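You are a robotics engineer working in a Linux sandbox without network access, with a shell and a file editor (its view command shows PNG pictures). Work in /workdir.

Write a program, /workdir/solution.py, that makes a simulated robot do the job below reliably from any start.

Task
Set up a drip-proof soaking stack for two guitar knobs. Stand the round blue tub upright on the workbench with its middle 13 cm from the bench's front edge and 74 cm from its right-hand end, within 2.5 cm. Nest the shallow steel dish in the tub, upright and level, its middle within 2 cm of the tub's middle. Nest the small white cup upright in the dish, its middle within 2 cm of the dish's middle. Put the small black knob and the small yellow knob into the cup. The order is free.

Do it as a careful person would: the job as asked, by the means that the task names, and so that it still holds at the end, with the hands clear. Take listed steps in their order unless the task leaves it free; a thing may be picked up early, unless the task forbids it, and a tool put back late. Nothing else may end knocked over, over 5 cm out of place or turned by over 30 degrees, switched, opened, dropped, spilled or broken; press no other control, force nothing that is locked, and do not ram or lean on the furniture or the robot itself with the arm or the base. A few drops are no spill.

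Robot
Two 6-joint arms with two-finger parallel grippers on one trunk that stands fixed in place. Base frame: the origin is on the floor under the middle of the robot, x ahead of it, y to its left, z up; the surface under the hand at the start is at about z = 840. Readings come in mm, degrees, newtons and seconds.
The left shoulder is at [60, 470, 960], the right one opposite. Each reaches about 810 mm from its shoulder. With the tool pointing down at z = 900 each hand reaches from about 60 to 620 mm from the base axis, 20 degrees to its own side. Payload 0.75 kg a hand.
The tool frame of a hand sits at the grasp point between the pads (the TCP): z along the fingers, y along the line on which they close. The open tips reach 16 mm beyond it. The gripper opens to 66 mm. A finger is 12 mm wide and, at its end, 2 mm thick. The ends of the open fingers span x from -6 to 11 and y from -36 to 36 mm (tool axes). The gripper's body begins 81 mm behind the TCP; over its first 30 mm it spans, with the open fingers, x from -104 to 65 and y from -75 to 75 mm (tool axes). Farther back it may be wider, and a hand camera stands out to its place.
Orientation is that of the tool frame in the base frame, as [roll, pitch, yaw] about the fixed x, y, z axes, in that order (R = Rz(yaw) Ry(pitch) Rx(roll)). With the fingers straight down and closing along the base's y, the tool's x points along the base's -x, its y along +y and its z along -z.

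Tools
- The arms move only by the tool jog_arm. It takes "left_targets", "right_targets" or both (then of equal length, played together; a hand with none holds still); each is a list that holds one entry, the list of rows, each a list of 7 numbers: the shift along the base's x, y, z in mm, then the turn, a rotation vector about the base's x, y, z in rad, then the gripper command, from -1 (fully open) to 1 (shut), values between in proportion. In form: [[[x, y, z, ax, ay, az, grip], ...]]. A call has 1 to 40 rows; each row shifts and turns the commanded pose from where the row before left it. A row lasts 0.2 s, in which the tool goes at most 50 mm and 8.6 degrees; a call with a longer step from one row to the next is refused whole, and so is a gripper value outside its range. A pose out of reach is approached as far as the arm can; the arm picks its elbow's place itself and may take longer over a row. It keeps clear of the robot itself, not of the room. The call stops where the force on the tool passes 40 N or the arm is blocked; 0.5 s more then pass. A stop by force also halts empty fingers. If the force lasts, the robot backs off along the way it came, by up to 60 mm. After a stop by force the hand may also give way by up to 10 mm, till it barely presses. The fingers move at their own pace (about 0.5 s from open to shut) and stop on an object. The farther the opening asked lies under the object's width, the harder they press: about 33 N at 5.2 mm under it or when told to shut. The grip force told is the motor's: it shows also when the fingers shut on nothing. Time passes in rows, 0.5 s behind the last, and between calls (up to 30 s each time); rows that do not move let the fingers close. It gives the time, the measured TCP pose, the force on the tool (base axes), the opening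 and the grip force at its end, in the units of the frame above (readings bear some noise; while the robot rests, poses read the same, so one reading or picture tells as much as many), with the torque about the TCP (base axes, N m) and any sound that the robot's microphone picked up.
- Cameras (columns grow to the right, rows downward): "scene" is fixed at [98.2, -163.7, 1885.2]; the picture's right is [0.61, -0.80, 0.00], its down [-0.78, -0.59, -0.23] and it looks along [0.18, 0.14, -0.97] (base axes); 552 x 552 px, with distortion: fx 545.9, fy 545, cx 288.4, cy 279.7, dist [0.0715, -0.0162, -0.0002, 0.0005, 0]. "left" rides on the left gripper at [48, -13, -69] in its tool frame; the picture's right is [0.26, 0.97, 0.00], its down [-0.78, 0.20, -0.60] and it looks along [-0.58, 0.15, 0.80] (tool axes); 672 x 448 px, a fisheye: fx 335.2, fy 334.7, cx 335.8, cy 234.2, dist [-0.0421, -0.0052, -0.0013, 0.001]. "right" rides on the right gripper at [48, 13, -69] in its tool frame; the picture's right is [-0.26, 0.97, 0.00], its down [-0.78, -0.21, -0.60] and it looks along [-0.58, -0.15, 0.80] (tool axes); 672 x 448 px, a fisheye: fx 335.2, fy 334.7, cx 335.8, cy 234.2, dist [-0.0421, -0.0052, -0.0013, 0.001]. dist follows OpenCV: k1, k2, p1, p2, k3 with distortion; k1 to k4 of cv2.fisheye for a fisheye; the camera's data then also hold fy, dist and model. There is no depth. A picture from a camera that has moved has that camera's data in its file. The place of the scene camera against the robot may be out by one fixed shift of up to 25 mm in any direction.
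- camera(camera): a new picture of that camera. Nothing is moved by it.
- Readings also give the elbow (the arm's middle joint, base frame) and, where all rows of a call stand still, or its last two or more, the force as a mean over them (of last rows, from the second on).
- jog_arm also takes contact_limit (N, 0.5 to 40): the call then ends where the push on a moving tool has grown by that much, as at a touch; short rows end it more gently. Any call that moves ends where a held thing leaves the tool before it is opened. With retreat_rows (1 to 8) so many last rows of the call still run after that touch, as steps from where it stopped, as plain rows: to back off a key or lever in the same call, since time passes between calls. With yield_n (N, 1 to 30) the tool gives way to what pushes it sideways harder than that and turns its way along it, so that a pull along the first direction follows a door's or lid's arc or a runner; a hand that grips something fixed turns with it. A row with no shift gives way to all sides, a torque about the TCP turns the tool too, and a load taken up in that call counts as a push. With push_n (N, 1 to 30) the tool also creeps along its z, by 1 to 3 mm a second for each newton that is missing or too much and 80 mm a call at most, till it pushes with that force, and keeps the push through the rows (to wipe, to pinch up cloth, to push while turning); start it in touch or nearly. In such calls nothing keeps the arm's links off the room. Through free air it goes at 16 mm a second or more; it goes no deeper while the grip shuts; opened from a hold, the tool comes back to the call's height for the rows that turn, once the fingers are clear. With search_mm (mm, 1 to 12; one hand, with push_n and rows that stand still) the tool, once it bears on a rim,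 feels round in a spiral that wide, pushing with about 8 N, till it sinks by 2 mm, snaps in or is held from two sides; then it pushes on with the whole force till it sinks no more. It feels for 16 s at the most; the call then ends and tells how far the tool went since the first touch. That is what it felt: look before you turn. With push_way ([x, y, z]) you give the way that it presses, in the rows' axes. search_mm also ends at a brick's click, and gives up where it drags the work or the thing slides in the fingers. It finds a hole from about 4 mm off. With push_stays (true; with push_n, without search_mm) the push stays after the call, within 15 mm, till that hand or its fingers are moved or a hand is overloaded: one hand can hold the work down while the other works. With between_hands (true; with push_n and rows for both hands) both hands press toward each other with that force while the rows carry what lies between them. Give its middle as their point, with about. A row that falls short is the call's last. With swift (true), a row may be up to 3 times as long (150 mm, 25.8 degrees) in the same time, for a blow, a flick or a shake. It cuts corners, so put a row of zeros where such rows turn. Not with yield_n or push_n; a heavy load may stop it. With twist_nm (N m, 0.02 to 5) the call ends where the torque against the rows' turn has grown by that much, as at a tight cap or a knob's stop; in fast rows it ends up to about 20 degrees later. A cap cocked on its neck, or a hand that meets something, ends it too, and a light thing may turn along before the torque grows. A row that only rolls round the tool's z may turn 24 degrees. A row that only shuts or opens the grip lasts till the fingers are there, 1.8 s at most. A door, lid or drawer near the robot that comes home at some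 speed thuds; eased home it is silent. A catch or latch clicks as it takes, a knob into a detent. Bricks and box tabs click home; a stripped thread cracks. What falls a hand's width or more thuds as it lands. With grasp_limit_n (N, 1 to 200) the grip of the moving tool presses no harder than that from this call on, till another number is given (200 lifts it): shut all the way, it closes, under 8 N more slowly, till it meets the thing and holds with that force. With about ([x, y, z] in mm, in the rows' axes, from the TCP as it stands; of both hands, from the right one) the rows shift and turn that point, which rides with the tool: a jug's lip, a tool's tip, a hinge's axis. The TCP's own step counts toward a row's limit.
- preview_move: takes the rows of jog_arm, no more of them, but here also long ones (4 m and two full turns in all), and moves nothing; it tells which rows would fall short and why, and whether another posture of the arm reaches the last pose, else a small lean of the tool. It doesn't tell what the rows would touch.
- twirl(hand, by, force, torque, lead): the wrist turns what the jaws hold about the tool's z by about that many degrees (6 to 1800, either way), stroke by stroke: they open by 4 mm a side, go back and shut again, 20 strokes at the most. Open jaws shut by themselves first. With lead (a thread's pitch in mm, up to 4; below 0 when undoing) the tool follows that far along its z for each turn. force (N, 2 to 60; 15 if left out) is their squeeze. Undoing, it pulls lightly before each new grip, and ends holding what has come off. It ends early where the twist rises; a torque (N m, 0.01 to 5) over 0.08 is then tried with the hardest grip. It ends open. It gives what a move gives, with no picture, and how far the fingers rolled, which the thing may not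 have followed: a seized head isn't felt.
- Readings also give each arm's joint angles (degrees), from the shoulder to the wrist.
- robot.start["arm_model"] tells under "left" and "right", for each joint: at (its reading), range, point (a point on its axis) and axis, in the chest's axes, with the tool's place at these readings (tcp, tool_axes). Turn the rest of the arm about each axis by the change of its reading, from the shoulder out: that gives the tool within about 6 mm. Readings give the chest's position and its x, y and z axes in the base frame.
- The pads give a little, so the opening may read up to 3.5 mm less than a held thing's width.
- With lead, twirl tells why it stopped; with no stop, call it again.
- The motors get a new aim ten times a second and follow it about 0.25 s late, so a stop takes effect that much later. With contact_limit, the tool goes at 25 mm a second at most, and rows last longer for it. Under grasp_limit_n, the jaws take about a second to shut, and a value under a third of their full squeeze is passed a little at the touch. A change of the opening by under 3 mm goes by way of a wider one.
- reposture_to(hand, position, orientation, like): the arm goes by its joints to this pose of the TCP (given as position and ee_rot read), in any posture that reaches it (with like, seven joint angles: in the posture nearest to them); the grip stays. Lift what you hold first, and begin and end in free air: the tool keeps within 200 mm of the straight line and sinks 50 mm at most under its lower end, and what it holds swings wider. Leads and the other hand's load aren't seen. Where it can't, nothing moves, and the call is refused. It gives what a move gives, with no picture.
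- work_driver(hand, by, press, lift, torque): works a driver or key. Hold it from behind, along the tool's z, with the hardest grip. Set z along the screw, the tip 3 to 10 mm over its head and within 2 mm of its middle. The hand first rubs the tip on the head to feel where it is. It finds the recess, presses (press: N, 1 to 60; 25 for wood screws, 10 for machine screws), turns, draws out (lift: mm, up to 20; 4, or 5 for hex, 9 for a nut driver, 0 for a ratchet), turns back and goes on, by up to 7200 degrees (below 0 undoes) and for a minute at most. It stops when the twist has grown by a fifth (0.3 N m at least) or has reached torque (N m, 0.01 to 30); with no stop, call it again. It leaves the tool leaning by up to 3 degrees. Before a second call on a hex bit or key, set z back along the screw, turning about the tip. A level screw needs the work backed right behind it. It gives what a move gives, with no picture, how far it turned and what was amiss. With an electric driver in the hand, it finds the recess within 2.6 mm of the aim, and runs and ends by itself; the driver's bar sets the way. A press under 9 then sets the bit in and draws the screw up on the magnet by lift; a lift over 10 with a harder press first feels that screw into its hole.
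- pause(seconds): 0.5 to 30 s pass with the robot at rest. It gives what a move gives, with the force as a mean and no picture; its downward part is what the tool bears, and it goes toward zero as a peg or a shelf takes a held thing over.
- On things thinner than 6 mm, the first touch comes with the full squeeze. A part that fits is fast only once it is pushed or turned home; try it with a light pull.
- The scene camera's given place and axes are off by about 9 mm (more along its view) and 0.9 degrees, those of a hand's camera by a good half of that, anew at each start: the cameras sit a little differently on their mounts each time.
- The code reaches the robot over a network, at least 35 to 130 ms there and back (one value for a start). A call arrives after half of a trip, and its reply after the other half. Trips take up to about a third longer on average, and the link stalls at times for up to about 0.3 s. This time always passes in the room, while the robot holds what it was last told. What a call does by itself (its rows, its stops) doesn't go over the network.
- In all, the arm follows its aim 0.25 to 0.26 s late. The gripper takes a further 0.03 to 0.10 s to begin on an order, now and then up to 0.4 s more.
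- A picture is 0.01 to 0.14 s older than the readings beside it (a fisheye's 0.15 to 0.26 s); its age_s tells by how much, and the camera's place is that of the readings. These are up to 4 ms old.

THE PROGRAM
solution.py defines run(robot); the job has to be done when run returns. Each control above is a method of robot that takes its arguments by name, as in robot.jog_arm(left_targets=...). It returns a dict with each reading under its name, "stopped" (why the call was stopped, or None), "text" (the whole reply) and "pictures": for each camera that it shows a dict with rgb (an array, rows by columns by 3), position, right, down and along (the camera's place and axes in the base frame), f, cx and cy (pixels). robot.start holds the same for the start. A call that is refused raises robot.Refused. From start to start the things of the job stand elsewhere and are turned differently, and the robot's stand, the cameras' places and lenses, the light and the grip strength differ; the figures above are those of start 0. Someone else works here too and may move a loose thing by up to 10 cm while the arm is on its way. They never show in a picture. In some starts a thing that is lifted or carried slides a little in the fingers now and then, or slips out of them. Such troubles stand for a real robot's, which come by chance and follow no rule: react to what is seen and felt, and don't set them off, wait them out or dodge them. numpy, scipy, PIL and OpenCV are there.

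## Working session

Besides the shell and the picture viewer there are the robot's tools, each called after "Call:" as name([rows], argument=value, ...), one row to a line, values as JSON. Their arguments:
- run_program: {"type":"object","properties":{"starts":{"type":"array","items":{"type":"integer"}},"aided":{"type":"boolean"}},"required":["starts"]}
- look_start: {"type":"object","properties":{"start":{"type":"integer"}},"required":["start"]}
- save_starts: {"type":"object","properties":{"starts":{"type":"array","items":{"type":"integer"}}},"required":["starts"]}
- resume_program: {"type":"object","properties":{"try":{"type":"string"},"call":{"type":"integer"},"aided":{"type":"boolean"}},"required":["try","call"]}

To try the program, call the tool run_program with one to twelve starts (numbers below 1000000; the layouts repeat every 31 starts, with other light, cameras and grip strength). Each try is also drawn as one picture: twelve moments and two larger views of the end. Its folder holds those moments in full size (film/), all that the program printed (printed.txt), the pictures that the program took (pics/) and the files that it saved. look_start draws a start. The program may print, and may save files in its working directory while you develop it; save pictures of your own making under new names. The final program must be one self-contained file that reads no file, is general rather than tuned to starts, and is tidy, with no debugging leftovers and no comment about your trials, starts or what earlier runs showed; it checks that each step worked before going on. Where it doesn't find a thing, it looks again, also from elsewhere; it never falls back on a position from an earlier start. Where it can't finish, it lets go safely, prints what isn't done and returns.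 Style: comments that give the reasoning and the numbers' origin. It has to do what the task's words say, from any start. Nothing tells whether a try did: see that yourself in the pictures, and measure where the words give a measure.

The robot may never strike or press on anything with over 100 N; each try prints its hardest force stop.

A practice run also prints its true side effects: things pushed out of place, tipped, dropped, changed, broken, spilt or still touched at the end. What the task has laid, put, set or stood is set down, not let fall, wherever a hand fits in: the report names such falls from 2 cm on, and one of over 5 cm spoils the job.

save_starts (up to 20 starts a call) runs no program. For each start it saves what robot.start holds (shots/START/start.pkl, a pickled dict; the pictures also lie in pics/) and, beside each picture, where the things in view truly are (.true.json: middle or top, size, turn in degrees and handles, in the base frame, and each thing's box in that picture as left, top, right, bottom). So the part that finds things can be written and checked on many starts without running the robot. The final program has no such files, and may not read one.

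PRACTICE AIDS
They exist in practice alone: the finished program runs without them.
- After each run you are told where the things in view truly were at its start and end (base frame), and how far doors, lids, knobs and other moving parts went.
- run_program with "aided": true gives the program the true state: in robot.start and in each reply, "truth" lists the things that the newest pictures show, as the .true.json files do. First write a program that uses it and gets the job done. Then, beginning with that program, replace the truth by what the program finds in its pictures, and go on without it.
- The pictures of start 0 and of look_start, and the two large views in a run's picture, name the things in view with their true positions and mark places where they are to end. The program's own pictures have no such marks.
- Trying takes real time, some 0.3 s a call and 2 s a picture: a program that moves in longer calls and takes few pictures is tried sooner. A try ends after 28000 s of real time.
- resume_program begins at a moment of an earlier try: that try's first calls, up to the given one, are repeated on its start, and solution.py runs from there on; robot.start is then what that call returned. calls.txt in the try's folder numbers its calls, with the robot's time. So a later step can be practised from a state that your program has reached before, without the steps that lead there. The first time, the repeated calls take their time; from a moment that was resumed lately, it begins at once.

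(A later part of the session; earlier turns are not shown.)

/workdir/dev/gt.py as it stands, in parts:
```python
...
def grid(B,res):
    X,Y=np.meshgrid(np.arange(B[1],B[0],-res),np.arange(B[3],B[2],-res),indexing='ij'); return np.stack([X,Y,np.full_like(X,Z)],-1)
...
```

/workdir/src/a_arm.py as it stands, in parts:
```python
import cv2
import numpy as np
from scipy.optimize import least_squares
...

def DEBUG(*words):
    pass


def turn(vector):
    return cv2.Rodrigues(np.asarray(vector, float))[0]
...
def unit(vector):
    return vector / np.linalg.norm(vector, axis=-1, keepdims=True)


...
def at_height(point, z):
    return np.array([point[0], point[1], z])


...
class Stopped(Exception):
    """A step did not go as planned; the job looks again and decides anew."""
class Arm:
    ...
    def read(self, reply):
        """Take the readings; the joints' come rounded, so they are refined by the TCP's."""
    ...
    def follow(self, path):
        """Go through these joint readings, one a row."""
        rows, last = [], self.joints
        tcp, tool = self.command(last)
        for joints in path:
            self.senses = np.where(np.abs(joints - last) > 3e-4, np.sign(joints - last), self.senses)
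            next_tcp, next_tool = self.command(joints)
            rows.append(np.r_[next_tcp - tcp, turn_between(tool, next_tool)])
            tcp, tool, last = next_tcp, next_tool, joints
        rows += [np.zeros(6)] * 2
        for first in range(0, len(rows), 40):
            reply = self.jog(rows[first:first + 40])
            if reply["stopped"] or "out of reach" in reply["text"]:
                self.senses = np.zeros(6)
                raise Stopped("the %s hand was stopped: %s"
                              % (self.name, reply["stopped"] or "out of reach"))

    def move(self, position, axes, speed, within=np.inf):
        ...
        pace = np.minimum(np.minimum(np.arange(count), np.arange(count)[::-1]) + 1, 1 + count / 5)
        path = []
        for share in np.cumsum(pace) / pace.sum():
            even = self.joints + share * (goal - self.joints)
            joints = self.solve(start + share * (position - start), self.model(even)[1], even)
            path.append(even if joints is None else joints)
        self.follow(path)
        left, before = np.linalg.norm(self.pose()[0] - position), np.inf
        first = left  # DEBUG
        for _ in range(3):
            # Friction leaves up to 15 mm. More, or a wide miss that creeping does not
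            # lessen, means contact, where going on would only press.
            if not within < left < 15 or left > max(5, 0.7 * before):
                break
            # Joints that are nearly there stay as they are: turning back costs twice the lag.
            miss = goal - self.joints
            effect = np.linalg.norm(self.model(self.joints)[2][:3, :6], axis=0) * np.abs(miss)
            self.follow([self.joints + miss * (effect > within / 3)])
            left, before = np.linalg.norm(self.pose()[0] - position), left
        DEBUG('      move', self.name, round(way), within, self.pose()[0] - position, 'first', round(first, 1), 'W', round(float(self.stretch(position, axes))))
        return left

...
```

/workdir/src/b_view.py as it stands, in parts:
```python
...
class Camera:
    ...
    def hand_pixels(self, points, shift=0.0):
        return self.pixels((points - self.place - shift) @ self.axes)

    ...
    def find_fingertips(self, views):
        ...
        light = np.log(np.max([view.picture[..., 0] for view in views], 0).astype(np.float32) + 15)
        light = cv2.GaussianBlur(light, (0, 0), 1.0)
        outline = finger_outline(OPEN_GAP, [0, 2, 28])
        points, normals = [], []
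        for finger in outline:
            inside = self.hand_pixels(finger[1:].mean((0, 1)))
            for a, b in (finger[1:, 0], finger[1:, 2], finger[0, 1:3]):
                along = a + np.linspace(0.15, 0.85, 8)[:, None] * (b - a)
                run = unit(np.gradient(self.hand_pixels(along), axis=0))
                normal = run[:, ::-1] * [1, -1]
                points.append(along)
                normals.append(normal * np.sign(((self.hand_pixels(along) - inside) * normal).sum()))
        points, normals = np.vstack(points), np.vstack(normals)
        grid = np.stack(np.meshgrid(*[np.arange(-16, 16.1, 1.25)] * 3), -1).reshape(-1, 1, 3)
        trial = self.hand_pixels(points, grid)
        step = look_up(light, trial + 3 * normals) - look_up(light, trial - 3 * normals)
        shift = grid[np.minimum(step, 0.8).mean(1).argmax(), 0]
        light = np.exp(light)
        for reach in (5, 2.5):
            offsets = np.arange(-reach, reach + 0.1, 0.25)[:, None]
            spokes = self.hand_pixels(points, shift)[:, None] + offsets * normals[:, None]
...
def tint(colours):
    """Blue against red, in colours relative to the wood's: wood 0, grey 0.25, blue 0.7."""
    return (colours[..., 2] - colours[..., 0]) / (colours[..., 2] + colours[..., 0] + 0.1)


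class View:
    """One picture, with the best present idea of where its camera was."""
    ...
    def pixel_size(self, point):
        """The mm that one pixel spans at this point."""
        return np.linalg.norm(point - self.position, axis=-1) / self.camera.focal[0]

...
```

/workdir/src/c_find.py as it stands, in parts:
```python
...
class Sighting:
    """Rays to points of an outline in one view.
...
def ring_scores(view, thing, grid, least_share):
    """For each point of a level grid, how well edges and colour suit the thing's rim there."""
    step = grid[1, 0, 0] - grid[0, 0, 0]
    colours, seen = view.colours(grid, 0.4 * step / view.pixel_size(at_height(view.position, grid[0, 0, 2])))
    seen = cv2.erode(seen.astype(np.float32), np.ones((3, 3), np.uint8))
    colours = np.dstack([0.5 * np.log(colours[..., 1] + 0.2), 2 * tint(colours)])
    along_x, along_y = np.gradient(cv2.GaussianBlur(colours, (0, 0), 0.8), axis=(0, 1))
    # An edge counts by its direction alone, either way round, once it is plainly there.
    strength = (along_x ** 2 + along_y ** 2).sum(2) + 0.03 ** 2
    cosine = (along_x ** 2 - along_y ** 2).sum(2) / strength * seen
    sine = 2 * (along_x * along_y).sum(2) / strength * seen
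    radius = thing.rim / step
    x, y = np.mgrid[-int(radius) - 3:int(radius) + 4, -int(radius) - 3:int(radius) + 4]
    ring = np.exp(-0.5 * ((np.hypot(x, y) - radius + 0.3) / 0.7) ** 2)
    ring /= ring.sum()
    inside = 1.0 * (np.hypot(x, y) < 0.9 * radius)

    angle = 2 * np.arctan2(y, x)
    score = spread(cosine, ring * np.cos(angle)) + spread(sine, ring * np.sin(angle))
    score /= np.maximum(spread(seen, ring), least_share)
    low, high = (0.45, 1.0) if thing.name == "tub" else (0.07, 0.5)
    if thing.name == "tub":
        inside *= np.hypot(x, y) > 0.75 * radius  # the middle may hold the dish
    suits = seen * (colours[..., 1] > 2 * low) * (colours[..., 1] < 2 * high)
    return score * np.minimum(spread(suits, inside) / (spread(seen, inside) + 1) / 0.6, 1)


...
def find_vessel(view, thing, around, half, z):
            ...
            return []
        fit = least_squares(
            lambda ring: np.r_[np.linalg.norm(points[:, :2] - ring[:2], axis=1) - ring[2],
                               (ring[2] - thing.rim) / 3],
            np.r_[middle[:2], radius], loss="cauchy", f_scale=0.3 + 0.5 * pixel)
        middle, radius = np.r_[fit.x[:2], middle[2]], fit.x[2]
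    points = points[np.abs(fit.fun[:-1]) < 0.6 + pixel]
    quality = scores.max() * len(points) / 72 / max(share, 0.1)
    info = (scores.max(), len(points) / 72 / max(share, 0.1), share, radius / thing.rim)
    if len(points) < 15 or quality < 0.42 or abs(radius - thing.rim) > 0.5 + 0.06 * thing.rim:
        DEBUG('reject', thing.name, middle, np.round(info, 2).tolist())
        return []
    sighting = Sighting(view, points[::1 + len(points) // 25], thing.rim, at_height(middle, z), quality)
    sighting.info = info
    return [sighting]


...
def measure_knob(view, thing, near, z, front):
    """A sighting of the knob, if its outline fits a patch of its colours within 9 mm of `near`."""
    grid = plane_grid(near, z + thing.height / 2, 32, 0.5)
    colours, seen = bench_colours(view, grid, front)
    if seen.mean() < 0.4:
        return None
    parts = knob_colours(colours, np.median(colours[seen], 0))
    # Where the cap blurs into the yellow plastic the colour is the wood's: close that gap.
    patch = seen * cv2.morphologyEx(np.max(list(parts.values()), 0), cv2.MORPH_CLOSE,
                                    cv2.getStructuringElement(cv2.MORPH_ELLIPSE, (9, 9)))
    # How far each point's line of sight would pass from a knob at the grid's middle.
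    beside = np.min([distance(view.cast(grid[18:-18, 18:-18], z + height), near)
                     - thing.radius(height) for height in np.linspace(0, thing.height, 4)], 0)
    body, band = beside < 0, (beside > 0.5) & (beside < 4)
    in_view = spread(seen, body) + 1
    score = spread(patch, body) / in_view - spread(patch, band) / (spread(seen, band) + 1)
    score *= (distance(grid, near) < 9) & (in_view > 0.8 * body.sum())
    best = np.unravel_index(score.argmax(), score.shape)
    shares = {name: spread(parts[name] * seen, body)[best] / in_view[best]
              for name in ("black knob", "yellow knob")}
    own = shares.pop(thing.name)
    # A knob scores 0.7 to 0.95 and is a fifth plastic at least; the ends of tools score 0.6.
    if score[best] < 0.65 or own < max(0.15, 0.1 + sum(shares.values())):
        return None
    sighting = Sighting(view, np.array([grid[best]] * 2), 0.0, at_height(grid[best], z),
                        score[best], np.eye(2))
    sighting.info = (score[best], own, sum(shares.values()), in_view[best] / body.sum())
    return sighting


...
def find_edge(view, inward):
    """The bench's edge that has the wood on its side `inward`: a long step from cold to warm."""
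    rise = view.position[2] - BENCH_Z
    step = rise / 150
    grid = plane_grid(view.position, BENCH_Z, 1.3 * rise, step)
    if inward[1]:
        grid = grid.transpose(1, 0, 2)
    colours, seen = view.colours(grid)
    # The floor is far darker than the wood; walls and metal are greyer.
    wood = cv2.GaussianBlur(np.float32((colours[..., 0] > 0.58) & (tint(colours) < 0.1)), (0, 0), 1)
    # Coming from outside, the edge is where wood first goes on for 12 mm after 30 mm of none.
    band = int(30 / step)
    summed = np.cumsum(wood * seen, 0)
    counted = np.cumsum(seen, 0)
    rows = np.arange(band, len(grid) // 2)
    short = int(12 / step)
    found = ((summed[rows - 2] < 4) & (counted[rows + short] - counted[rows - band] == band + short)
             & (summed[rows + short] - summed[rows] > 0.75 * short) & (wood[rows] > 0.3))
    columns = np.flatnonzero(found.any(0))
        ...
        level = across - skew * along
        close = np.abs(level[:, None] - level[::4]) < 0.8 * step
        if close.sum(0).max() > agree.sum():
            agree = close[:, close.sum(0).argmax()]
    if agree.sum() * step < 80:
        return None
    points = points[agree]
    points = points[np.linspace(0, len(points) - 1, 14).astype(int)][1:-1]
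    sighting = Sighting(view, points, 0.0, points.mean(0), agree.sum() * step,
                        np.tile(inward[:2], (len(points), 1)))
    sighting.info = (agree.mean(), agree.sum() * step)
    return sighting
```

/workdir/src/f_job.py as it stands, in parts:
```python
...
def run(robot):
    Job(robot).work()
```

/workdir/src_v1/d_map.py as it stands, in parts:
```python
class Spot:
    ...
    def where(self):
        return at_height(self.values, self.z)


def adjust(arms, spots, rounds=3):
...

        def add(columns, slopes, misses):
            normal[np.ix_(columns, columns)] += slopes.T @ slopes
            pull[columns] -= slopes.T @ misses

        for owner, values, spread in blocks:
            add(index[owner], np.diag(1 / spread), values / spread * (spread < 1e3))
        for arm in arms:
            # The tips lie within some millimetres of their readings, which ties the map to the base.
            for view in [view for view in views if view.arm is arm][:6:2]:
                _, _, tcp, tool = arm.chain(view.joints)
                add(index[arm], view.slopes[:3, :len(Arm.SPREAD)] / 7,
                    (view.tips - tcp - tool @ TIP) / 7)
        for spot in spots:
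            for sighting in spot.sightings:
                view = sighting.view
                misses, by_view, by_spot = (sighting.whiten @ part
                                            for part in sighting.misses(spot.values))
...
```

```bash
cd /workdir && cat src/f_job.py; cat dev/logger.py
```

```text
class Job:
    """Looks at the bench, does the first thing that is still amiss, and looks again."""

    # The bench's edges are rounded: the wood is seen to end 3.5 mm inside them.
    GOAL = np.array([130.0 - 3.5, 740.0 - 3.5, 0.0])
    # A vessel further than this from its place is set again, or 3 mm more once it is filled.
    # The task allows 20 or 25 mm, of which a measurement may use up 2 to 7.
    NEAR_ENOUGH = 11.0
    CLEAR_Z = 945.0  # empty fingertips pass 34 mm over the tub, the job's tallest thing
    # Fingertip places, yaws and leans (degrees) whose views together cover the strip of bench
    # within reach and its two edges, from enough directions to show the arm's errors.
    SWEEPS = {
        "right": [(370, -200, 1040, -40, -5), (330, -250, 1030, 90, 10), (330, -450, 1030, 90, 0),
                  (300, -330, 1050, 0, -15), (330, -660, 1060, -20, -15), (340, -600, 1040, -90, 5)],
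        "left": [(340, 170, 1090, 60, 0), (300, 280, 1090, 0, -15), (310, 0, 1060, -85, 22),
                 (340, 400, 1080, -90, 0)],
    }

    def __init__(self, robot):
        self.robot = robot
        self.right, self.left = self.arms = [Arm(robot, "right"), Arm(robot, "left")]
        self.cameras = {arm: Camera(arm) for arm in self.arms}
        self.tub = Thing("tub", 98.9, 81.0, 71.0, 4.0)
        self.dish = Thing("dish", 52.4, 38.0, 23.0, 4.0)
        self.cup = Thing("cup", 25.6, 20.0, 55.0, 4.0)
        self.knobs = [Thing(colour + " knob", 10.5, 11.8, 13.0) for colour in ("black", "yellow")]
        self.vessels = [self.tub, self.dish, self.cup]
        self.things = self.vessels + self.knobs
        self.corner = None  # of the bench: its front edge and its right-hand end
        self.spots = []  # all that were ever seen, since each helps to fit the arms
        self.in_cup = []  # the knobs, from the bottom up
        self.cup_moved = False  # since the knobs were last seen in it
        self.sweeps = {arm: 0 for arm in self.arms}
        self.hold = None

    # ---- Seeing

    def foot_z(self, thing, where):
        """The height that a thing stands at there: on the bench, or on the floors under it."""
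        under = self.vessels[:min(self.things.index(thing), 2)]
        return BENCH_Z + sum(vessel.floor for vessel in under if self.within(where, vessel))

    @staticmethod
    def within(where, vessel):
        return bool(vessel.spot) and distance(vessel.spot.where, where) < vessel.foot

    def likely(self, thing, sighting):
        """Whether a sighting can be of this thing: on the bench, in reach, and not in the cup."""
        where = sighting.where
        depth = where[0] - self.corner.values[0]
        if not -15 < depth < 370 or where[1] < self.corner.values[1]:
            return False
        if thing.is_knob and self.cup.spot:
            mouth = self.cup.spot.where + self.cup.height * UP
            if distance(sighting.view.cast(where, mouth[2]), mouth) < self.cup.rim:
                return False
        return thing is self.tub or distance(where, self.right.shoulder) < 700

    def find(self, view, thing, around=None):
        """The best sighting of a thing close round a place, or anywhere in the view, or None."""
        if around is None:
            square = view.position, 1.1 * (view.position[2] - BENCH_Z), BENCH_Z
        else:
            square = around, 20, self.foot_z(thing, around)
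        if thing.is_knob:
            found = find_knob(view, thing, *square, self.corner.where[0])
        else:
            found = find_vessel(view, thing, *square)
        best = max((sighting for sighting in found if self.likely(thing, sighting)),
                   key=lambda sighting: sighting.quality, default=None)
        if best and around is None and self.foot_z(thing, best.where) > BENCH_Z:
            return self.find(view, thing, best.where)
        return best

    def settle(self, thing, where):
        """Begin a new stay of a thing: its older sightings no longer say where it is."""
        thing.spot = Spot(where)
        self.spots.append(thing.spot)

    def lose(self, thing, where):
        thing.spot, thing.lost_at, thing.last_hold = None, at_height(where, BENCH_Z), None

    def picture(self, arm):
        held = self.hold.outline(5) if self.hold and self.hold.arm is arm else None
        return View(self.cameras[arm], self.robot.camera(camera=arm.name)["pictures"][arm.name], held)

    def observe(self, arm, wanted=()):
        """Take a picture, bring the map up to date and tell which things it shows."""
        view = self.picture(arm)
        shown = []
        for thing in self.things:
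            if self.hold and thing is self.hold.thing or thing in self.in_cup and thing not in wanted:
                continue
            sighting = thing.spot and self.find(view, thing, thing.spot.where)
            if not sighting and (thing in wanted or not thing.spot or view.shows(thing)):
                sighting = self.find(view, thing)
            if sighting:
                DEBUG('  see', thing.name, sighting.where, np.round(sighting.info, 2).tolist())
                gate = 3 + 4 * view.pixel_size(sighting.where)
                if not thing.spot or abs(thing.spot.z - sighting.where[2]) > 1 or (
                        np.abs(sighting.misses(thing.spot.values)[0]).max() > gate):
                    DEBUG('  new spot', thing.name, 'was', thing.spot and thing.spot.where)
                    self.settle(thing, sighting.where)
                thing.spot.sightings.append(sighting)
                self.in_cup = [knob for knob in self.in_cup if knob is not thing]
                shown.append(thing)
            elif thing in wanted and thing.is_knob and self.cup in shown and (
                    knob_in_cup(view, thing, self.cup)):
                thing.spot = None
                self.in_cup += [thing] * (thing not in self.in_cup)
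                shown.append(thing)
        adjust(self.arms, self.spots, 2)
        return shown

    def sweep(self, arm):
        """Go through the arm's viewing poses, halting at each; every round varies them."""
        variation = [(0, 0, 0, 0, 0), (0, 30, -20, 25, 0), (-20, -30, 0, -25, 5)][self.sweeps[arm] % 3]
        self.sweeps[arm] += 1
        for pose in np.array(self.SWEEPS[arm.name], float) + variation:
            tips, axes = pose[:3], hand_axes(*np.radians(pose[3:]))
            if arm.reaches(tips, axes):
                self.travel(arm, tips, axes)
                yield

    def survey(self):
        """Find the bench's corner and the things, and learn both arms' errors from them."""
        views = []
        for arm in self.arms:
            camera = self.cameras[arm]
            own = [self.picture(arm) if self.sweeps[arm] else
                   View(camera, self.robot.start["pictures"][arm.name])]
            own += [self.picture(arm) for _ in self.sweep(arm)]
            camera.find_fingertips(own)
            for view in own:
                view.mask()
                view.update()
            camera.find_wood(own)
            views += own
        # Before the fit, the same thing may seem 40 mm apart in two views; after it, 8 mm.
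        for gate in (40.0, 8.0):
            self.study(views, gate)
        DEBUG('survey', self.goal(), [(t.name[:3], t.spot and (t.spot.where[:2], ''.join(s.view.arm.name[0] for s in t.spot.sightings))) for t in self.things])

    def study(self, views, gate):
        edges = []
        for inward in np.eye(3)[:2]:
            found = [edge for edge in (find_edge(view, inward) for view in views) if edge]
            if not found:
                raise Stopped("an edge of the bench was not seen")
            levels = np.array([edge.where @ inward for edge in found])
            close = np.abs(levels[:, None] - levels) < 2 * gate
            agree = close[(close @ [edge.quality for edge in found]).argmax()]
            edges.append((np.median(levels[agree]), [found[i] for i in np.flatnonzero(agree)]))
        self.corner = Spot([edges[0][0], edges[1][0], BENCH_Z], np.radians(1.0))
        self.corner.sightings = edges[0][1] + edges[1][1]
        self.spots = [self.corner]
        for thing in self.things:
            spots = []
            for sighting in filter(None, (self.find(view, thing) for view in views)):
                near = [spot for spot in spots if distance(spot.where, sighting.where) < gate]
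                if not near:
                    near = [Spot(sighting.where)]
                    spots += near
                near[0].sightings.append(sighting)
            thing.spot = max(spots, default=None,
                             key=lambda spot: sum(sighting.quality for sighting in spot.sightings))
            self.spots += [thing.spot] if thing.spot else []
        adjust(self.arms, self.spots, 6)
        for view in views:
            view.update()

    def look(self, arm, top, radius, z, stances, wanted, near=None):
        """Observe from tip height z, where a level circle shows best, most steeply and,
        given a place where the hand is to go next, without straying from that."""
        camera = self.cameras[arm]
        clear = camera.clear_pixels(arm.gap, self.hold.outline(5)) if self.hold else (
            camera.clear_pixels(OPEN_GAP))
        places = plane_grid(top, z, 240, 15).reshape(-1, 1, 3)
        options = []
        for axes in stances:
            seen = look_up(clear, camera.hand_pixels((circle(top, radius) - places) @ axes))
            eyes = places[:, 0] + axes @ camera.place
            merit = seen.mean(1) - 0.4 * (distance(eyes, top) / (eyes - top)[:, 2]) ** 2
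            merit -= np.maximum(arm.stretch(places[:, 0], axes) - 530, 0) / 300
            if near is not None:
                merit -= distance(places[:, 0], near) / 400
            options += [(value, tips, axes) for value, tips in zip(merit, places[:, 0])]
        for _, tips, axes in sorted(options, key=lambda option: -option[0]):
            if arm.reaches(tips, axes):
                self.travel(arm, tips, axes)
                return self.observe(arm, wanted)
        return []

    def look_down(self, arm, top, radius, wanted, turned=0.0):
        """Observe a circle from high enough to take it all in."""
        bearing = arm.bearing(top)
        if self.hold:
            stances = [self.hold.grip.pose(top, bearing + turned)[1]]
        else:
            stances = [hand_axes(bearing + turned, lean, bearing)
                       for lean in np.radians([-12, 0, 12, 24, 36])]
        z = max(top[2] + 35 + 1.2 * radius, self.clear_z())
        return self.look(arm, top, radius, z, stances, wanted)

    def look_round(self, arm, thing, where):
        """Look for a thing within 10 cm of a place, from three sides; tell if it was seen."""
        return any(thing in self.look_down(arm, where + thing.height * UP, 110, [thing], turned)
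                   for turned in (0.0, 1.5, -1.5))

    def locate(self, thing):
        """Look for a thing round where it was last, in the cup, and then all over the bench."""
        DEBUG('locate', thing.name, thing.lost_at)
        if thing.lost_at is not None:
            arm = self.left if thing.lost_at[1] > 60 else self.right
            if self.look_round(arm, thing, thing.lost_at):
                return
        if thing.is_knob and self.cup.spot and thing in self.look_into_cup([thing]):
            return
        for arm in self.arms[::-1] if thing is self.tub else self.arms:
            for _ in self.sweep(arm):
                if thing in self.observe(arm, [thing]):
                    return
        thing.tries -= 4
        raise Stopped("the %s was not found" % thing.name)

    def look_into_cup(self, knobs):
        cup, where = self.cup, self.cup.spot.where
        shown = self.look_down(self.right, where + cup.height * UP, cup.rim + 8, [cup] + knobs)
        if cup not in shown:
            self.lose(cup, where)
            raise Stopped("the cup is not where it was")
        return shown

    def goal(self):
        return self.corner.where + turn(self.corner.values[2] * UP) @ self.GOAL

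    # ---- Moving

    def clear_z(self):
        """The height at which the tips, and what they hold, pass over everything of the job."""
        if not self.hold:
            return self.CLEAR_Z
        lowest = (self.hold.outline(0) @ self.hold.grip.axes.T)[:, 2].min()
        return BENCH_Z + self.tub.height + 20 - lowest

    def go(self, arm, tips, axes, speed, within=np.inf):
        left = arm.move(tips, axes, speed, within)
        if self.hold and not self.hold.firm():
            raise Stopped("the %s slipped out of the fingers" % self.hold.thing.name)
        return left

    def rise(self, arm, z):
        """Draw the hand up to a height: straight up, or a little back where reach demands."""
        tips, axes = arm.pose()
        if tips[2] < z - 6:
            for back in (0.0, 0.3, 0.6):
                above = at_height(tips, z) - back * (z - tips[2]) * heading(arm.bearing(tips))
                if arm.reaches(above, axes):
                    break
            self.go(arm, above, axes, 100)

    def travel(self, arm, tips, axes):
        """Bring a hand to a pose over the things, with the other hand out of its way."""
        self.make_way(arm, tips)
        z = self.clear_z()
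        self.rise(arm, z)
        speed = 120 if self.hold else 180
        if tips[2] < z - 6:
            self.go(arm, at_height(tips, z), axes, speed)
            speed = 80
        self.go(arm, tips, axes, speed)

    def make_way(self, arm, tips):
        other = self.left if arm is self.right else self.right
        if distance(other.pose()[0], tips) < 380 and abs(other.pose()[0][1]) < 380:
            self.park(other)

    def park(self, arm):
        self.rise(arm, self.CLEAR_Z + 20)
        self.go(arm, arm.shoulder + [260, 0, 110], hand_axes(0.0), 180)

    def room(self, points, ignore=()):
        """How far these points stay from the walls of the things on the map."""
        least = np.inf
        for thing in self.things:
            if thing.spot and thing not in ignore:
                foot = thing.spot.where
                section = np.c_[distance(points, foot) - thing.foot, points[:, 2] - foot[2]]
                wall = np.array([thing.rim - thing.foot, thing.height])
                share = np.clip(section @ wall / (wall @ wall), 0, 1)
                least = min(least, np.linalg.norm(section - share[:, None] * wall, axis=1).min())
        return least

    def best_turn(self, arm, grip, foot, gap, ignore):
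        """The merit and the angle of the best turn of a grip at a place, or None."""
        options = []
        for turned in np.radians(np.arange(-160, 161, 20)):
            angle = arm.bearing(foot) + turned
            tips, axes = grip.pose(foot, angle)
            above = at_height(tips, max(tips[2] + 20, self.CLEAR_Z + 15))
            if arm.reaches(tips, axes) and arm.reaches(above, axes):
                room = self.room(tips + hand_points(gap) @ axes.T, ignore)
< truncated lines 305-313 >
...""
        if thing.last_hold and distance(thing.spot.where, target) < 30:
            # A pinch swings a vessel round till its wall lies flat between the pads. Taken
            # again just as it was left, it stays where it is seen.
            return thing.last_hold
        plans = []
        for arm in self.arms:
            for rank, grip in enumerate(grips(thing)):
                here = self.best_turn(arm, grip, thing.spot.where, grip.open_gap, [thing])
                there = here and self.best_turn(arm, grip, target, grip.free_gap, [thing, self.cup])
                if there:
                    plans.append((here[0] + there[0] / 2 - rank, arm, grip, here[1]))
        if not plans:
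            raise Stopped("no hand can bring the %s to its place" % thing.name)
        DEBUG('plan', thing.name, [(round(float(p[0]), 1), p[1].name, round(np.degrees(p[3]))) for p in plans])
        return max(plans, key=lambda plan: plan[0])[1:]

    # ---- Handling

    def pick(self, thing, target):
        """Take hold of a thing and lift it a little, after a last look from just above it."""
        arm, grip, angle = self.plan(thing, target)
        planned = thing.spot.where
        tips, axes = grip.pose(planned, angle)
        top = planned + thing.height * UP
        z = top[2] + 35 + 0.3 * thing.rim
        if self.room(at_height(tips, z) + hand_points(OPEN_GAP + 60) @ axes.T) < 25:
            z = max(z, self.CLEAR_Z)
        if thing not in self.look(arm, top, thing.rim + 8, z, [axes], [thing], tips):
            self.lose(thing, planned)
            raise Stopped("the %s is not where it was" % thing.name)
        if not thing.spot or distance(thing.spot.where, planned) > 8:
            raise Stopped("the %s has been moved" % thing.name)
        self.grasp(thing, thing.spot.where, arm, grip, angle)

    def grasp(self, thing, foot, arm, grip, angle):
        """From above a thing: go down along the fingers, close them and lift it a little."""
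        tips, axes = grip.pose(foot, angle)
        if grip.open_gap < OPEN_GAP:
            arm.set_gap(grip.open_gap)
        over = foot[2] + thing.height + 12 - tips[2]
        self.go(arm, tips + axes[:, 2] * over / axes[2, 2], axes, 80, 2.5)
        left = self.go(arm, tips, axes, 40, 1.5)
        DEBUG('pick', thing.name, 'miss', arm.pose()[0] - tips)
        self.lose(thing, foot)
        if left > 6:
            raise Stopped("the fingers met something on the way to the %s" % thing.name)
        arm.set_gap(0, grasp_limit_n=grip.force)
        self.hold = Hold(arm, thing, grip, foot, angle)
        self.cup_moved |= thing is self.cup
        DEBUG('gap', arm.gap)
        if not self.hold.firm():
            raise Stopped("the fingers closed on nothing where the %s was" % thing.name)
        if self.tub.spot and not self.within(foot, self.tub):
            # The tub's wall overhangs what stands close beside it.
            away = at_height(foot - self.tub.spot.where, 0)
            tips += unit(away) * max(self.tub.rim + thing.rim + 4 - np.linalg.norm(away), 0)
        self.go(arm, tips + 20 * UP, axes, 40)

    def put(self, foot, angle=None):
        """Lower the held thing till its foot is at this place, let go and draw the hand back."""
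        arm, thing, grip = self.hold.arm, self.hold.thing, self.hold.grip
        if angle is None:
            angle = self.put_angle(foot)
        tips, axes = grip.pose(foot, angle)
        self.make_way(arm, tips)
        if thing is self.tub:
            self.rise(arm, tips[2] + 35)
            self.go(arm, tips + 35 * UP, axes, 80, 2.5)
        else:
            self.travel(arm, at_height(tips, self.clear_z()), axes)
            self.go(arm, tips + (35 if grip.sag else 24) * UP, axes, 60, 2.0)
        # A thing that hangs askew resists being levelled: creeping on would only wind the arm up.
        left = self.go(arm, tips, axes, 30, np.inf if grip.sag else 1.5 if thing.is_knob else 2.5)
        DEBUG('put', thing.name, 'miss', arm.pose()[0] - tips)
        # A vessel that has slid down in the fingers merely lands early.
        if thing.is_knob and left > 6:
            raise Stopped("the fingers met something on the way down with the %s" % thing.name)
        arm.set_gap(max(grip.free_gap, arm.gap + 4))
        self.hold = None
        if thing.is_knob:
            self.lose(thing, foot)
            if foot[2] > BENCH_Z + 20:
                arm.set_gap(12)  # the light cup would ride up on fingers that touch its wall
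        else:
            self.settle(thing, foot)
            thing.last_hold = arm, grip, angle
        self.go(arm, arm.pose()[0] - 30 * axes[:, 2], axes, 50)
        self.rise(arm, self.CLEAR_Z)
        arm.grip = -1.0

    def put_angle(self, foot):
        hold = self.hold
        if distance(foot, hold.origin) < 30:
            return hold.angle
        best = self.best_turn(hold.arm, hold.grip, foot, hold.grip.free_gap, [self.cup])
        if not best:
            raise Stopped("the %s hand does not reach the %s's place" % (hold.arm.name, hold.thing.name))
        return best[1]

    def nest(self, thing, holder):
        """Put a thing into the middle of another, looking at that once more on arrival."""
        def foot():
            # The tapered fingers fill the cup's mouth 9 mm down, so they stop at 6 mm and
            # a knob drops the rest of the way, 4 cm at most.
            lift = holder.height - 6 - KNOB_GRIP_HEIGHT if thing.is_knob else holder.floor
            return holder.spot.where + lift * UP

        self.pick(thing, foot())
        arm = self.hold.arm
        planned = holder.spot.where
        tips, axes = self.hold.grip.pose(foot(), self.put_angle(foot()))
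        shown = self.look(arm, planned + holder.height * UP, holder.rim + 3, self.clear_z() + 15,
                          [axes], [holder], tips)
        if holder not in shown and not self.look_round(arm, holder, planned):
            self.lose(holder, planned)
            raise Stopped("the %s is not where it was" % holder.name)
        self.put(foot())
        self.settle(holder, holder.spot.where)
        if thing.is_knob:
            self.look_into_cup([thing])
        else:
            self.check(thing)

    def stand(self, thing, where):
        """Set a thing on the bench."""
        self.pick(thing, where)
        self.put(where)
        self.check(thing)

    def stand_tub(self):
        """Set the tub in its place; take it back if the dish or the cup has got under it."""
        tub, origin, goal = self.tub, self.tub.spot.where, self.goal()
        outside = [vessel for vessel in (self.dish, self.cup)
                   if vessel.spot and not self.within(vessel.spot.where, tub)]
        self.pick(tub, goal)
        self.put(goal)
        arm, grip, angle = tub.last_hold
        shown = self.check(tub)
        if distance(origin, goal) < 30:
            return
        for other in outside:
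            where = other.spot.where if other.spot else other.lost_at
            if other not in shown and not self.look_round(self.right, other, where):
                self.lose(other, where)
            where = other.spot.where if other.spot else other.lost_at
            least = tub.radius(other.height) + other.rim - 3 if other.spot else tub.rim + 100
            if distance(where, tub.spot.where if tub.spot else goal) < least:
                # A tilted tub is hard to measure, but its wall is still where it was let go.
                tips, axes = grip.pose(goal, angle)
                self.travel(arm, at_height(tips, self.CLEAR_Z), axes)
                self.grasp(tub, goal, arm, grip, angle)
                self.put(origin)
                self.lose(other, where)
                raise Stopped("the %s was in the tub's way" % other.name)

    def check(self, thing):
        """See where a vessel stands that was just set down, and those nested with it;
        tell what else was seen."""
        where, shown = thing.spot.where, []
        unseen = [vessel for vessel in self.vessels
                  if vessel.spot and distance(vessel.spot.where, where) < self.tub.foot]
        for turned in (0.0, 1.2):
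            shown += self.look_down(self.right, where + thing.height * UP, 105, unseen, turned)
            unseen = [vessel for vessel in unseen if vessel not in shown]
            if not unseen:
                break
        for vessel in unseen:
            self.lose(vessel, where)
        return shown

    def check_knobs(self):
        """See that the knobs are still in the cup; the upper one hides the other but keeps it in."""
        knobs = list(self.in_cup)
        shown = self.look_into_cup(knobs)
        self.cup_moved = False
        if knobs[-1] not in shown:
            self.in_cup = [knob for knob in self.in_cup if knob in shown]
            for knob in knobs:
                knob.lost_at = at_height(self.cup.spot.where, BENCH_Z)

    def free_place(self, thing):
        """The nearest place on the bench with room for a thing, clear of the tub's goal."""
        goal = self.goal()
        places = plane_grid(goal + [0, -250, 0], BENCH_Z, 200, 10).reshape(-1, 3)
        # The work strip ends 290 mm behind the front edge, where the tools begin to lie.
        depth = places[:, 0] - self.corner.values[0]
        room = np.min([distance(places, goal) - self.tub.rim, depth, 290 - depth], 0)
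        for other in self.things:
            if other.spot and other is not thing:
                room = np.minimum(room, distance(places, other.spot.where) - other.rim)
        merit = np.minimum(room - thing.rim, 35) - distance(places, thing.spot.where) / 20
        return places[merit.argmax()]

    def recover(self):
        """After a step that failed: set down what is held, and bring both hands clear."""
        hold = self.hold
        if hold:
            hold.arm.rest()
            if hold.firm() and hold.put_backs < 2:
                hold.put_backs += 1
                self.put(hold.origin, hold.angle)
            else:
                # Either the fingers are empty, or the thing bears on something and goes no lower.
                tips, axes = hold.arm.pose()
                self.lose(hold.thing, tips + axes @ hold.outline(0).mean(0))
                self.hold = None
                hold.arm.set_gap(hold.grip.free_gap)
        for arm in self.arms:
            if arm.pose()[0][2] < self.CLEAR_Z - 6:
                self.rise(arm, self.CLEAR_Z)
            arm.grip = -1.0

    # ---- Deciding

    def amiss(self):
        """What is not yet as the task wants it, in the order in which it is put right.
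        The knobs go into the cup while that is still easy to get at."""
        faults = [knob for knob in self.knobs if knob not in self.in_cup]
        place = self.corner and self.goal()
        for vessel, inner in zip(self.vessels, (self.dish, self.cup, None)):
            filled = inner and inner.spot and self.within(inner.spot.where, vessel)
            if not vessel.spot or place is None or (
                    distance(vessel.spot.where, place) > self.NEAR_ENOUGH + 3 * bool(filled)):
                faults.append(vessel)
            place = vessel.spot and vessel.spot.where
        return sorted(faults, key=lambda thing: thing is not self.tub)

    def holder(self, thing):
        return {self.tub: None, self.dish: self.tub, self.cup: self.dish}.get(thing, self.cup)

    def mend(self, thing):
        """Bring a thing to its place, or first set aside what stands in its way."""
        thing.tries -= 1
        if thing is self.tub:
            start, goal = thing.spot.where, self.goal()
            way = start + np.linspace(0, 1, 30)[:, None] * (goal - start)
            for other in self.cup, self.dish:
                if other.spot and not self.within(other.spot.where, thing) and (
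                        distance(way, other.spot.where).min() < thing.rim + other.rim + 5):
                    return self.stand(other, self.free_place(other))
            return self.stand_tub()
        if thing is self.dish and self.cup.spot and any(
                self.within(self.cup.spot.where, vessel) for vessel in (self.tub, self.dish)):
            return self.stand(self.cup, self.free_place(self.cup))
        return self.nest(thing, self.holder(thing))

    def step(self):
        """Do the next thing, and tell whether there was one."""
        missing = [thing for thing in self.things
                   if not thing.spot and thing not in self.in_cup and thing.tries > 0]
        ready = [thing for thing in self.amiss() if thing.spot and thing.tries > 0
                 and (thing is self.tub or self.holder(thing).spot)]
        if not self.corner:
            if self.sweeps[self.right] > 2:
                return False
            self.survey()
        elif missing:
            self.locate(missing[0])
        elif self.cup_moved and self.cup.spot and self.in_cup:
            self.check_knobs()
        elif ready:
            DEBUG('step', ready[0].name)
            self.mend(ready[0])
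        else:
            return False
        return True

    def leave(self):
        self.recover()
        for arm in self.arms:
            self.park(arm)

    def work(self):
        # Seven steps do when nothing goes wrong.
        for _ in range(30):
            try:
                self.recover()
                if not self.step():
                    break
            except Stopped as reason:
                print(reason)
                DEBUG('STOPPED', reason)
        for _ in range(4):
            try:
                self.leave()
                break
            except Stopped as reason:
                print(reason)
        DEBUG('end', self.goal(), [(t.name, t.spot and t.spot.where) for t in self.things])
        for thing in self.amiss():
            print("not done: the %s was not seen in its place" % thing.name)


def run(robot):
    Job(robot).work()


# ---------------------------------------------------------------- development wrapper
import pickle as _pickle, traceback as _tb, time as _time
_lines = []; _robot = [None]
def DEBUG(*w): _lines.append('%3d ' % (len(_robot[0].log) - 1) + ' '.join(str(x) for x in w))
class _Log:
    def __init__(s, robot):
        s._r = robot; s.start = robot.start; s.Refused = robot.Refused; s.log = [('start', {}, robot.start)]
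    def __getattr__(s, name):
        def call(**k):
            r = getattr(s._r, name)(**k); s.log.append((name, k, r))
            if r.get('stopped'): DEBUG('[stopped: %s]' % r['stopped'])
            return r
        return call
_run = run
def run(robot):
    np.set_printoptions(precision=1, suppress=True, linewidth=200)
    r = _robot[0] = _Log(robot)
    try: _run(r)
    except Exception: DEBUG(_tb.format_exc()); print(_tb.format_exc()[-600:])
    finally:
        _pickle.dump(r.log, open('log.pkl', 'wb')); open('debug.txt', 'w').write('\n'.join(_lines) + '\n')
        print('cpu %.0f s' % _time.process_time())
```

```bash
cd /workdir && sed -n 292,320p src/f_job.py; grep -n "DEBUG\|\.info\|info\b" src/*.py | wc -l; awk 'length>100 {print FILENAME": "FNR": "length}' src/*.py; ls runs; ls dev
```

```text
                share = np.clip(section @ wall / (wall @ wall), 0, 1)
                least = min(least, np.linalg.norm(section - share[:, None] * wall, axis=1).min())
        return least

    def best_turn(self, arm, grip, foot, gap, ignore):
        """The merit and the angle of the best turn of a grip at a place, or None."""
        options = []
        for turned in np.radians(np.arange(-160, 161, 20)):
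            angle = arm.bearing(foot) + turned
            tips, axes = grip.pose(foot, angle)
            above = at_height(tips, max(tips[2] + 20, self.CLEAR_Z + 15))
            if arm.reaches(tips, axes) and arm.reaches(above, axes):
                room = self.room(tips + hand_points(gap) @ axes.T, ignore)
                cramped = max(170 - distance(tips - 216 * axes[:, 2], arm.shoulder), 0)
                stretched = max(arm.stretch(above, axes) - 520, 0)
                twisted = max(abs(arm.solve(tips, axes)[5]) - 2.2, 0)
                strain = 1.5 * abs(turned) + (cramped + stretched) / 10 + 10 * twisted
                options.append((min(room, 15) - strain, angle))
        return max(options, default=None)

    def plan(self, thing, target):
        """The arm, the grip and its turn for picking a thing up, given where it is to go."""
        if thing.last_hold and distance(thing.spot.where, target) < 30:
            # A pinch swings a vessel round till its wall lies flat between the pads. Taken
            # again just as it was left, it stays where it is seen.
            return thing.last_hold
        plans = []
        for arm in self.arms:
            for rank, grip in enumerate(grips(thing)):
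20
src/a_arm.py: 187: 101
src/a_arm.py: 230: 160
src/b_view.py: 75: 101
src/c_find.py: 63: 109
src/c_find.py: 131: 104
src/d_map.py: 36: 101
src/f_job.py: 16: 101
src/f_job.py: 87: 102
src/f_job.py: 94: 102
src/f_job.py: 119: 103
src/f_job.py: 144: 159
src/f_job.py: 327: 111
src/f_job.py: 410: 105
src/f_job.py: 485: 101
003_start0
004_start0
004_start2
004_start9
005_start0
006_start3
006_start6
007_start1
007_start10
007_start12
007_start17
007_start21
007_start26
007_start4
007_start7
008_start1
009_start0
009_start10
009_start11
009_start2
009_start5
009_start8
010_start10
010_start12
010_start13
010_start14
010_start2
010_start3
010_start4
010_start6
010_start7
010_start9
011_start10
011_start12
011_start13
011_start14
011_start15
011_start16
011_start3
011_start6
011_start7
011_start9
012_start16
012_start17
012_start18
012_start8
013_start100
013_start101
013_start102
013_start103
013_start104
013_start105
013_start106
013_start107
013_start108
013_start109
013_start110
013_start111
014_start112
014_start113
014_start114
014_start115
015_start116
015_start117
015_start118
015_start119
015_start120
015_start121
015_start122
015_start123
015_start124
015_start125
015_start126
015_start144
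anchor.py
build.sh
cache
calls.py
carry.py
crop.py
cupset.py
cupshow.py
cupstat.py
endacc.py
exp2.py
exp3.py
exp4.py
explib.py
fing.py
fric.py
geom.py
gt.py
gt0.pkl
hook_drop.py
kev2.py
keval.py
kin.py
kin2.py
kset.py
kshow.py
lag.npy
lag.pkl
lagfit.py
lagfit2.py
lagfit3.py
lagv.py
logger.py
m1.png
m2.png
master.pkl
mkset.py
mont.py
newknob.py
off.py
pics.py
prof.py
prof2.py
r1.txt
r2.txt
r9.txt
reg.py
rep.py
res.py
slips.py
summ.py
summ2.py
t1.py
t10.py
t2.py
t3.py
t4.py
t5.py
t6.py
t7.py
t8.py
t9.py
tile.py
vs.py
```

```bash
cd /workdir && cat dev/res.py; ls runs/015_116 2>/dev/null | head; ls -d runs/015*; cat runs/015_116*/printed.txt 2>/dev/null | head -30
```

```text
import sys,pickle,numpy as np,glob,re
for run in sys.argv[1:]:
    log=pickle.load(open(run+'/log.pkl','rb')); T={}; ks=[]
    for n,k,r in log:
        ks=[t for t in r.get('truth',[]) if t['name']=='spare knob'] or ks
        for t in r.get('truth',[]): T[t['name']]=t
    d=open(run+'/debug.txt').read()
    out=run.split('/')[-1]+' calls %d '%len(log)
    if T:
        c=lambda n: np.array(T[n].get('centre',T[n].get('top'))[:2])
        out+='tub %s dish %s cup %s '%(c('plastic tub')-c('workbench front edge'),c('steel parts dish')-c('plastic tub'),c('dosing cup')-c('steel parts dish'))
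    if T: out+='knobs %s '%[(int(np.hypot(*(np.array(t['centre'][:2])-c('dosing cup')))),int(t['centre'][2])) for t in ks]
    print(out,'steps',' '.join(x[:3] for x in re.findall(r'step (.*)',d)))
    for l in d.split('\n'):
        if re.search('STOPPED|stopped|locate|Error',l): print('     ',l[:170])
runs/015_start116
runs/015_start117
runs/015_start118
runs/015_start119
runs/015_start120
runs/015_start121
runs/015_start122
runs/015_start123
runs/015_start124
runs/015_start125
runs/015_start126
runs/015_start144
```

```bash
cd /workdir && rm -rf src_v2 && cp -r src src_v2 && python3 - <<'EOF'
import re
def sub(path, pairs):
    s = open(path).read()
    for a, b in pairs:
        assert s.count(a) == 1, (path, a, s.count(a))
        s = s.replace(a, b)
    open(path, 'w').write(s)

sub('src/a_arm.py', [
('import cv2\nimport numpy', '''"""Set up the soaking stack: the tub in its place, the dish in it, the cup in that, and both
knobs in the cup.

The hands lie several millimetres and degrees from where they are read, which is more than
the cup's mouth leaves a knob. So everything is measured with the hand cameras, which are
fixed against the fingertips, and all sightings go into one least-squares fit of the things'
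places and of the arms' errors. The job is a loop that looks, mends the first thing amiss and
looks again; that also deals with things that were moved or that slipped.
"""

import cv2
import numpy'''),
('''def DEBUG(*words):
    pass


''', ''),
('''            self.senses = np.where(np.abs(joints - last) > 3e-4, np.sign(joints - last), self.senses)
''', '''            change = joints - last
            self.senses = np.where(np.abs(change) > 3e-4, np.sign(change), self.senses)
'''),
('''        first = left  # DEBUG
''', ''),
(", 'first', round(first, 1), 'W'", ", 'W'"),
])
sub('src/b_view.py', [
('''                run = unit(np.gradient(self.hand_pixels(along), axis=0))
                normal = run[:, ::-1] * [1, -1]
                points.append(along)
                normals.append(normal * np.sign(((self.hand_pixels(along) - inside) * normal).sum()))
''', '''                pixels = self.hand_pixels(along)
                normal = unit(np.gradient(pixels, axis=0))[:, ::-1] * [1, -1]
                points.append(along)
                normals.append(normal * np.sign(((pixels - inside) * normal).sum()))
'''),
])
sub('src/c_find.py', [
('''    colours, seen = view.colours(grid, 0.4 * step / view.pixel_size(at_height(view.position, grid[0, 0, 2])))
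''', '''    pixel = view.pixel_size(at_height(view.position, grid[0, 0, 2]))
    colours, seen = view.colours(grid, 0.4 * step / pixel)
'''),
('''    inside = 1.0 * (np.hypot(x, y) < 0.9 * radius)

    angle''', '''    inside = 1.0 * (np.hypot(x, y) < 0.9 * radius)
    angle'''),
('''    info = (scores.max(), len(points) / 72 / max(share, 0.1), share, radius / thing.rim)
''', ''),
("        DEBUG('reject', thing.name, middle, np.round(info, 2).tolist())\n", "        DEBUG('reject', thing.name, middle, round(quality, 2), round(radius, 1))\n"),
('''    sighting = Sighting(view, points[::1 + len(points) // 25], thing.rim, at_height(middle, z), quality)
    sighting.info = info
    return [sighting]
''', '''    points = points[::1 + len(points) // 25]
    return [Sighting(view, points, thing.rim, at_height(middle, z), quality)]
'''),
('''    sighting = Sighting(view, np.array([grid[best]] * 2), 0.0, at_height(grid[best], z),
                        score[best], np.eye(2))
    sighting.info = (score[best], own, sum(shares.values()), in_view[best] / body.sum())
    return sighting
''', '''    return Sighting(view, np.array([grid[best]] * 2), 0.0, at_height(grid[best], z),
                    score[best], np.eye(2))
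'''),
('''    sighting = Sighting(view, points, 0.0, points.mean(0), agree.sum() * step,
                        np.tile(inward[:2], (len(points), 1)))
    sighting.info = (agree.mean(), agree.sum() * step)
    return sighting
''', '''    return Sighting(view, points, 0.0, points.mean(0), agree.sum() * step,
                    np.tile(inward[:2], (len(points), 1)))
'''),
('''    wood = cv2.GaussianBlur(np.float32((colours[..., 0] > 0.58) & (tint(colours) < 0.1)), (0, 0), 1)
''', '''    wood = (colours[..., 0] > 0.58) & (tint(colours) < 0.1)
    wood = cv2.GaussianBlur(np.float32(wood), (0, 0), 1)
'''),
])
sub('src/d_map.py', [
("            # The tips lie within some millimetres of their readings, which ties the map to the base.\n",
 "            # The tips lie within about 7 mm of their readings, which ties the map to the base.\n"),
])
sub('src/f_job.py', [
('''                  (300, -330, 1050, 0, -15), (330, -660, 1060, -20, -15), (340, -600, 1040, -90, 5)],
''', '''                  (300, -330, 1050, 0, -15), (330, -660, 1060, -20, -15),
                  (340, -600, 1040, -90, 5)],
'''),
('''        return View(self.cameras[arm], self.robot.camera(camera=arm.name)["pictures"][arm.name], held)
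''', '''        picture = self.robot.camera(camera=arm.name)["pictures"][arm.name]
        return View(self.cameras[arm], picture, held)
'''),
('''            if self.hold and thing is self.hold.thing or thing in self.in_cup and thing not in wanted:
                continue
''', '''            held = self.hold and thing is self.hold.thing
            if held or thing in self.in_cup and thing not in wanted:
                continue
'''),
("DEBUG('  see', thing.name, sighting.where, np.round(sighting.info, 2).tolist())", "DEBUG('  see', thing.name, sighting.where, round(sighting.quality, 2))"),
('''        variation = [(0, 0, 0, 0, 0), (0, 30, -20, 25, 0), (-20, -30, 0, -25, 5)][self.sweeps[arm] % 3]
        self.sweeps[arm] += 1
''', '''        variation = self.VARIATIONS[self.sweeps[arm] % len(self.VARIATIONS)]
        self.sweeps[arm] += 1
'''),
('''                 (340, 400, 1080, -90, 0)],
    }
''', '''                 (340, 400, 1080, -90, 0)],
    }
    VARIATIONS = [(0, 0, 0, 0, 0), (0, 30, -20, 25, 0), (-20, -30, 0, -25, 5)]
'''),
('''            raise Stopped("the %s hand does not reach the %s's place" % (hold.arm.name, hold.thing.name))
''', '''            raise Stopped("the %s's place is out of reach" % hold.thing.name)
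'''),
('''        """See that the knobs are still in the cup; the upper one hides the other but keeps it in."""
''', '''        """See that the knobs are still in the cup: the upper hides the other, but keeps it in."""
'''),
('''            except Stopped as reason:
                print(reason)
                DEBUG('STOPPED', reason)
''', '''            except Stopped as reason:
                print("looking again:", reason)
                DEBUG('STOPPED', reason)
'''),
('''            except Stopped as reason:
                print(reason)
        DEBUG('end\'''', '''            except Stopped as reason:
                print("while leaving:", reason)
        DEBUG('end\''''),
])
EOF
cat > dev/final.sh <<'EOF'
cd /workdir; cat src/*.py | grep -v '^ *DEBUG(' > solution.py; python3 -c "import ast;ast.parse(open('/workdir/solution.py').read())"; awk 'length>100 {print FNR": "length}' solution.py; grep -n -i 'debug\|truth\|pickle\|open(' solution.py; wc -l solution.py
EOF
sh dev/final.sh
python3 - <<'EOF'
# poor man's lint: unused locals, attributes, functions
import ast,collections
src=open('/workdir/solution.py').read(); t=ast.parse(src)
loads=collections.Counter(); 
for n in ast.walk(t):
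    if isinstance(n,ast.Name) and isinstance(n.ctx,ast.Load): loads[n.id]+=1
    if isinstance(n,ast.Attribute) and isinstance(n.ctx,ast.Load): loads[n.attr]+=1
for n in ast.walk(t):
    if isinstance(n,(ast.FunctionDef,ast.ClassDef)) and not loads[n.name] and not n.name.startswith('__'): print('unused def',n.name)
    if isinstance(n,ast.Attribute) and isinstance(n.ctx,ast.Store) and not loads[n.attr]: print('unused attr',n.attr,n.lineno)
    if isinstance(n,ast.FunctionDef):
        l={m.id for m in ast.walk(n) if isinstance(m,ast.Name) and isinstance(m.ctx,ast.Load)}
        s={m.id for m in ast.walk(n) if isinstance(m,ast.Name) and isinstance(m.ctx,ast.Store)}|{a.arg for a in n.args.args}
        u=s-l-{'_','self'}
        if u: print('unused in',n.name,u)
import builtins
g={n.name for n in t.body if isinstance(n,(ast.FunctionDef,ast.ClassDef))}|{m.id for n in t.body if isinstance(n,ast.Assign) for m in ast.walk(n) if isinstance(m,ast.Name)}|{'cv2','np','least_squares','Rotation'}|set(dir(builtins))
for c in ast.walk(t):
    if isinstance(c,ast.FunctionDef):
        pass
import symtable
def walk(tb):
    for s in tb.get_symbols():
        if tb.get_type()=='function' and s.is_global() and s.get_name() not in g: print('undefined',s.get_name(),tb.get_name())
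    for ch in tb.get_children(): walk(ch)
walk(symtable.symtable(src,'s','exec'))
EOF
```

```text
1406 solution.py
unused def run
```

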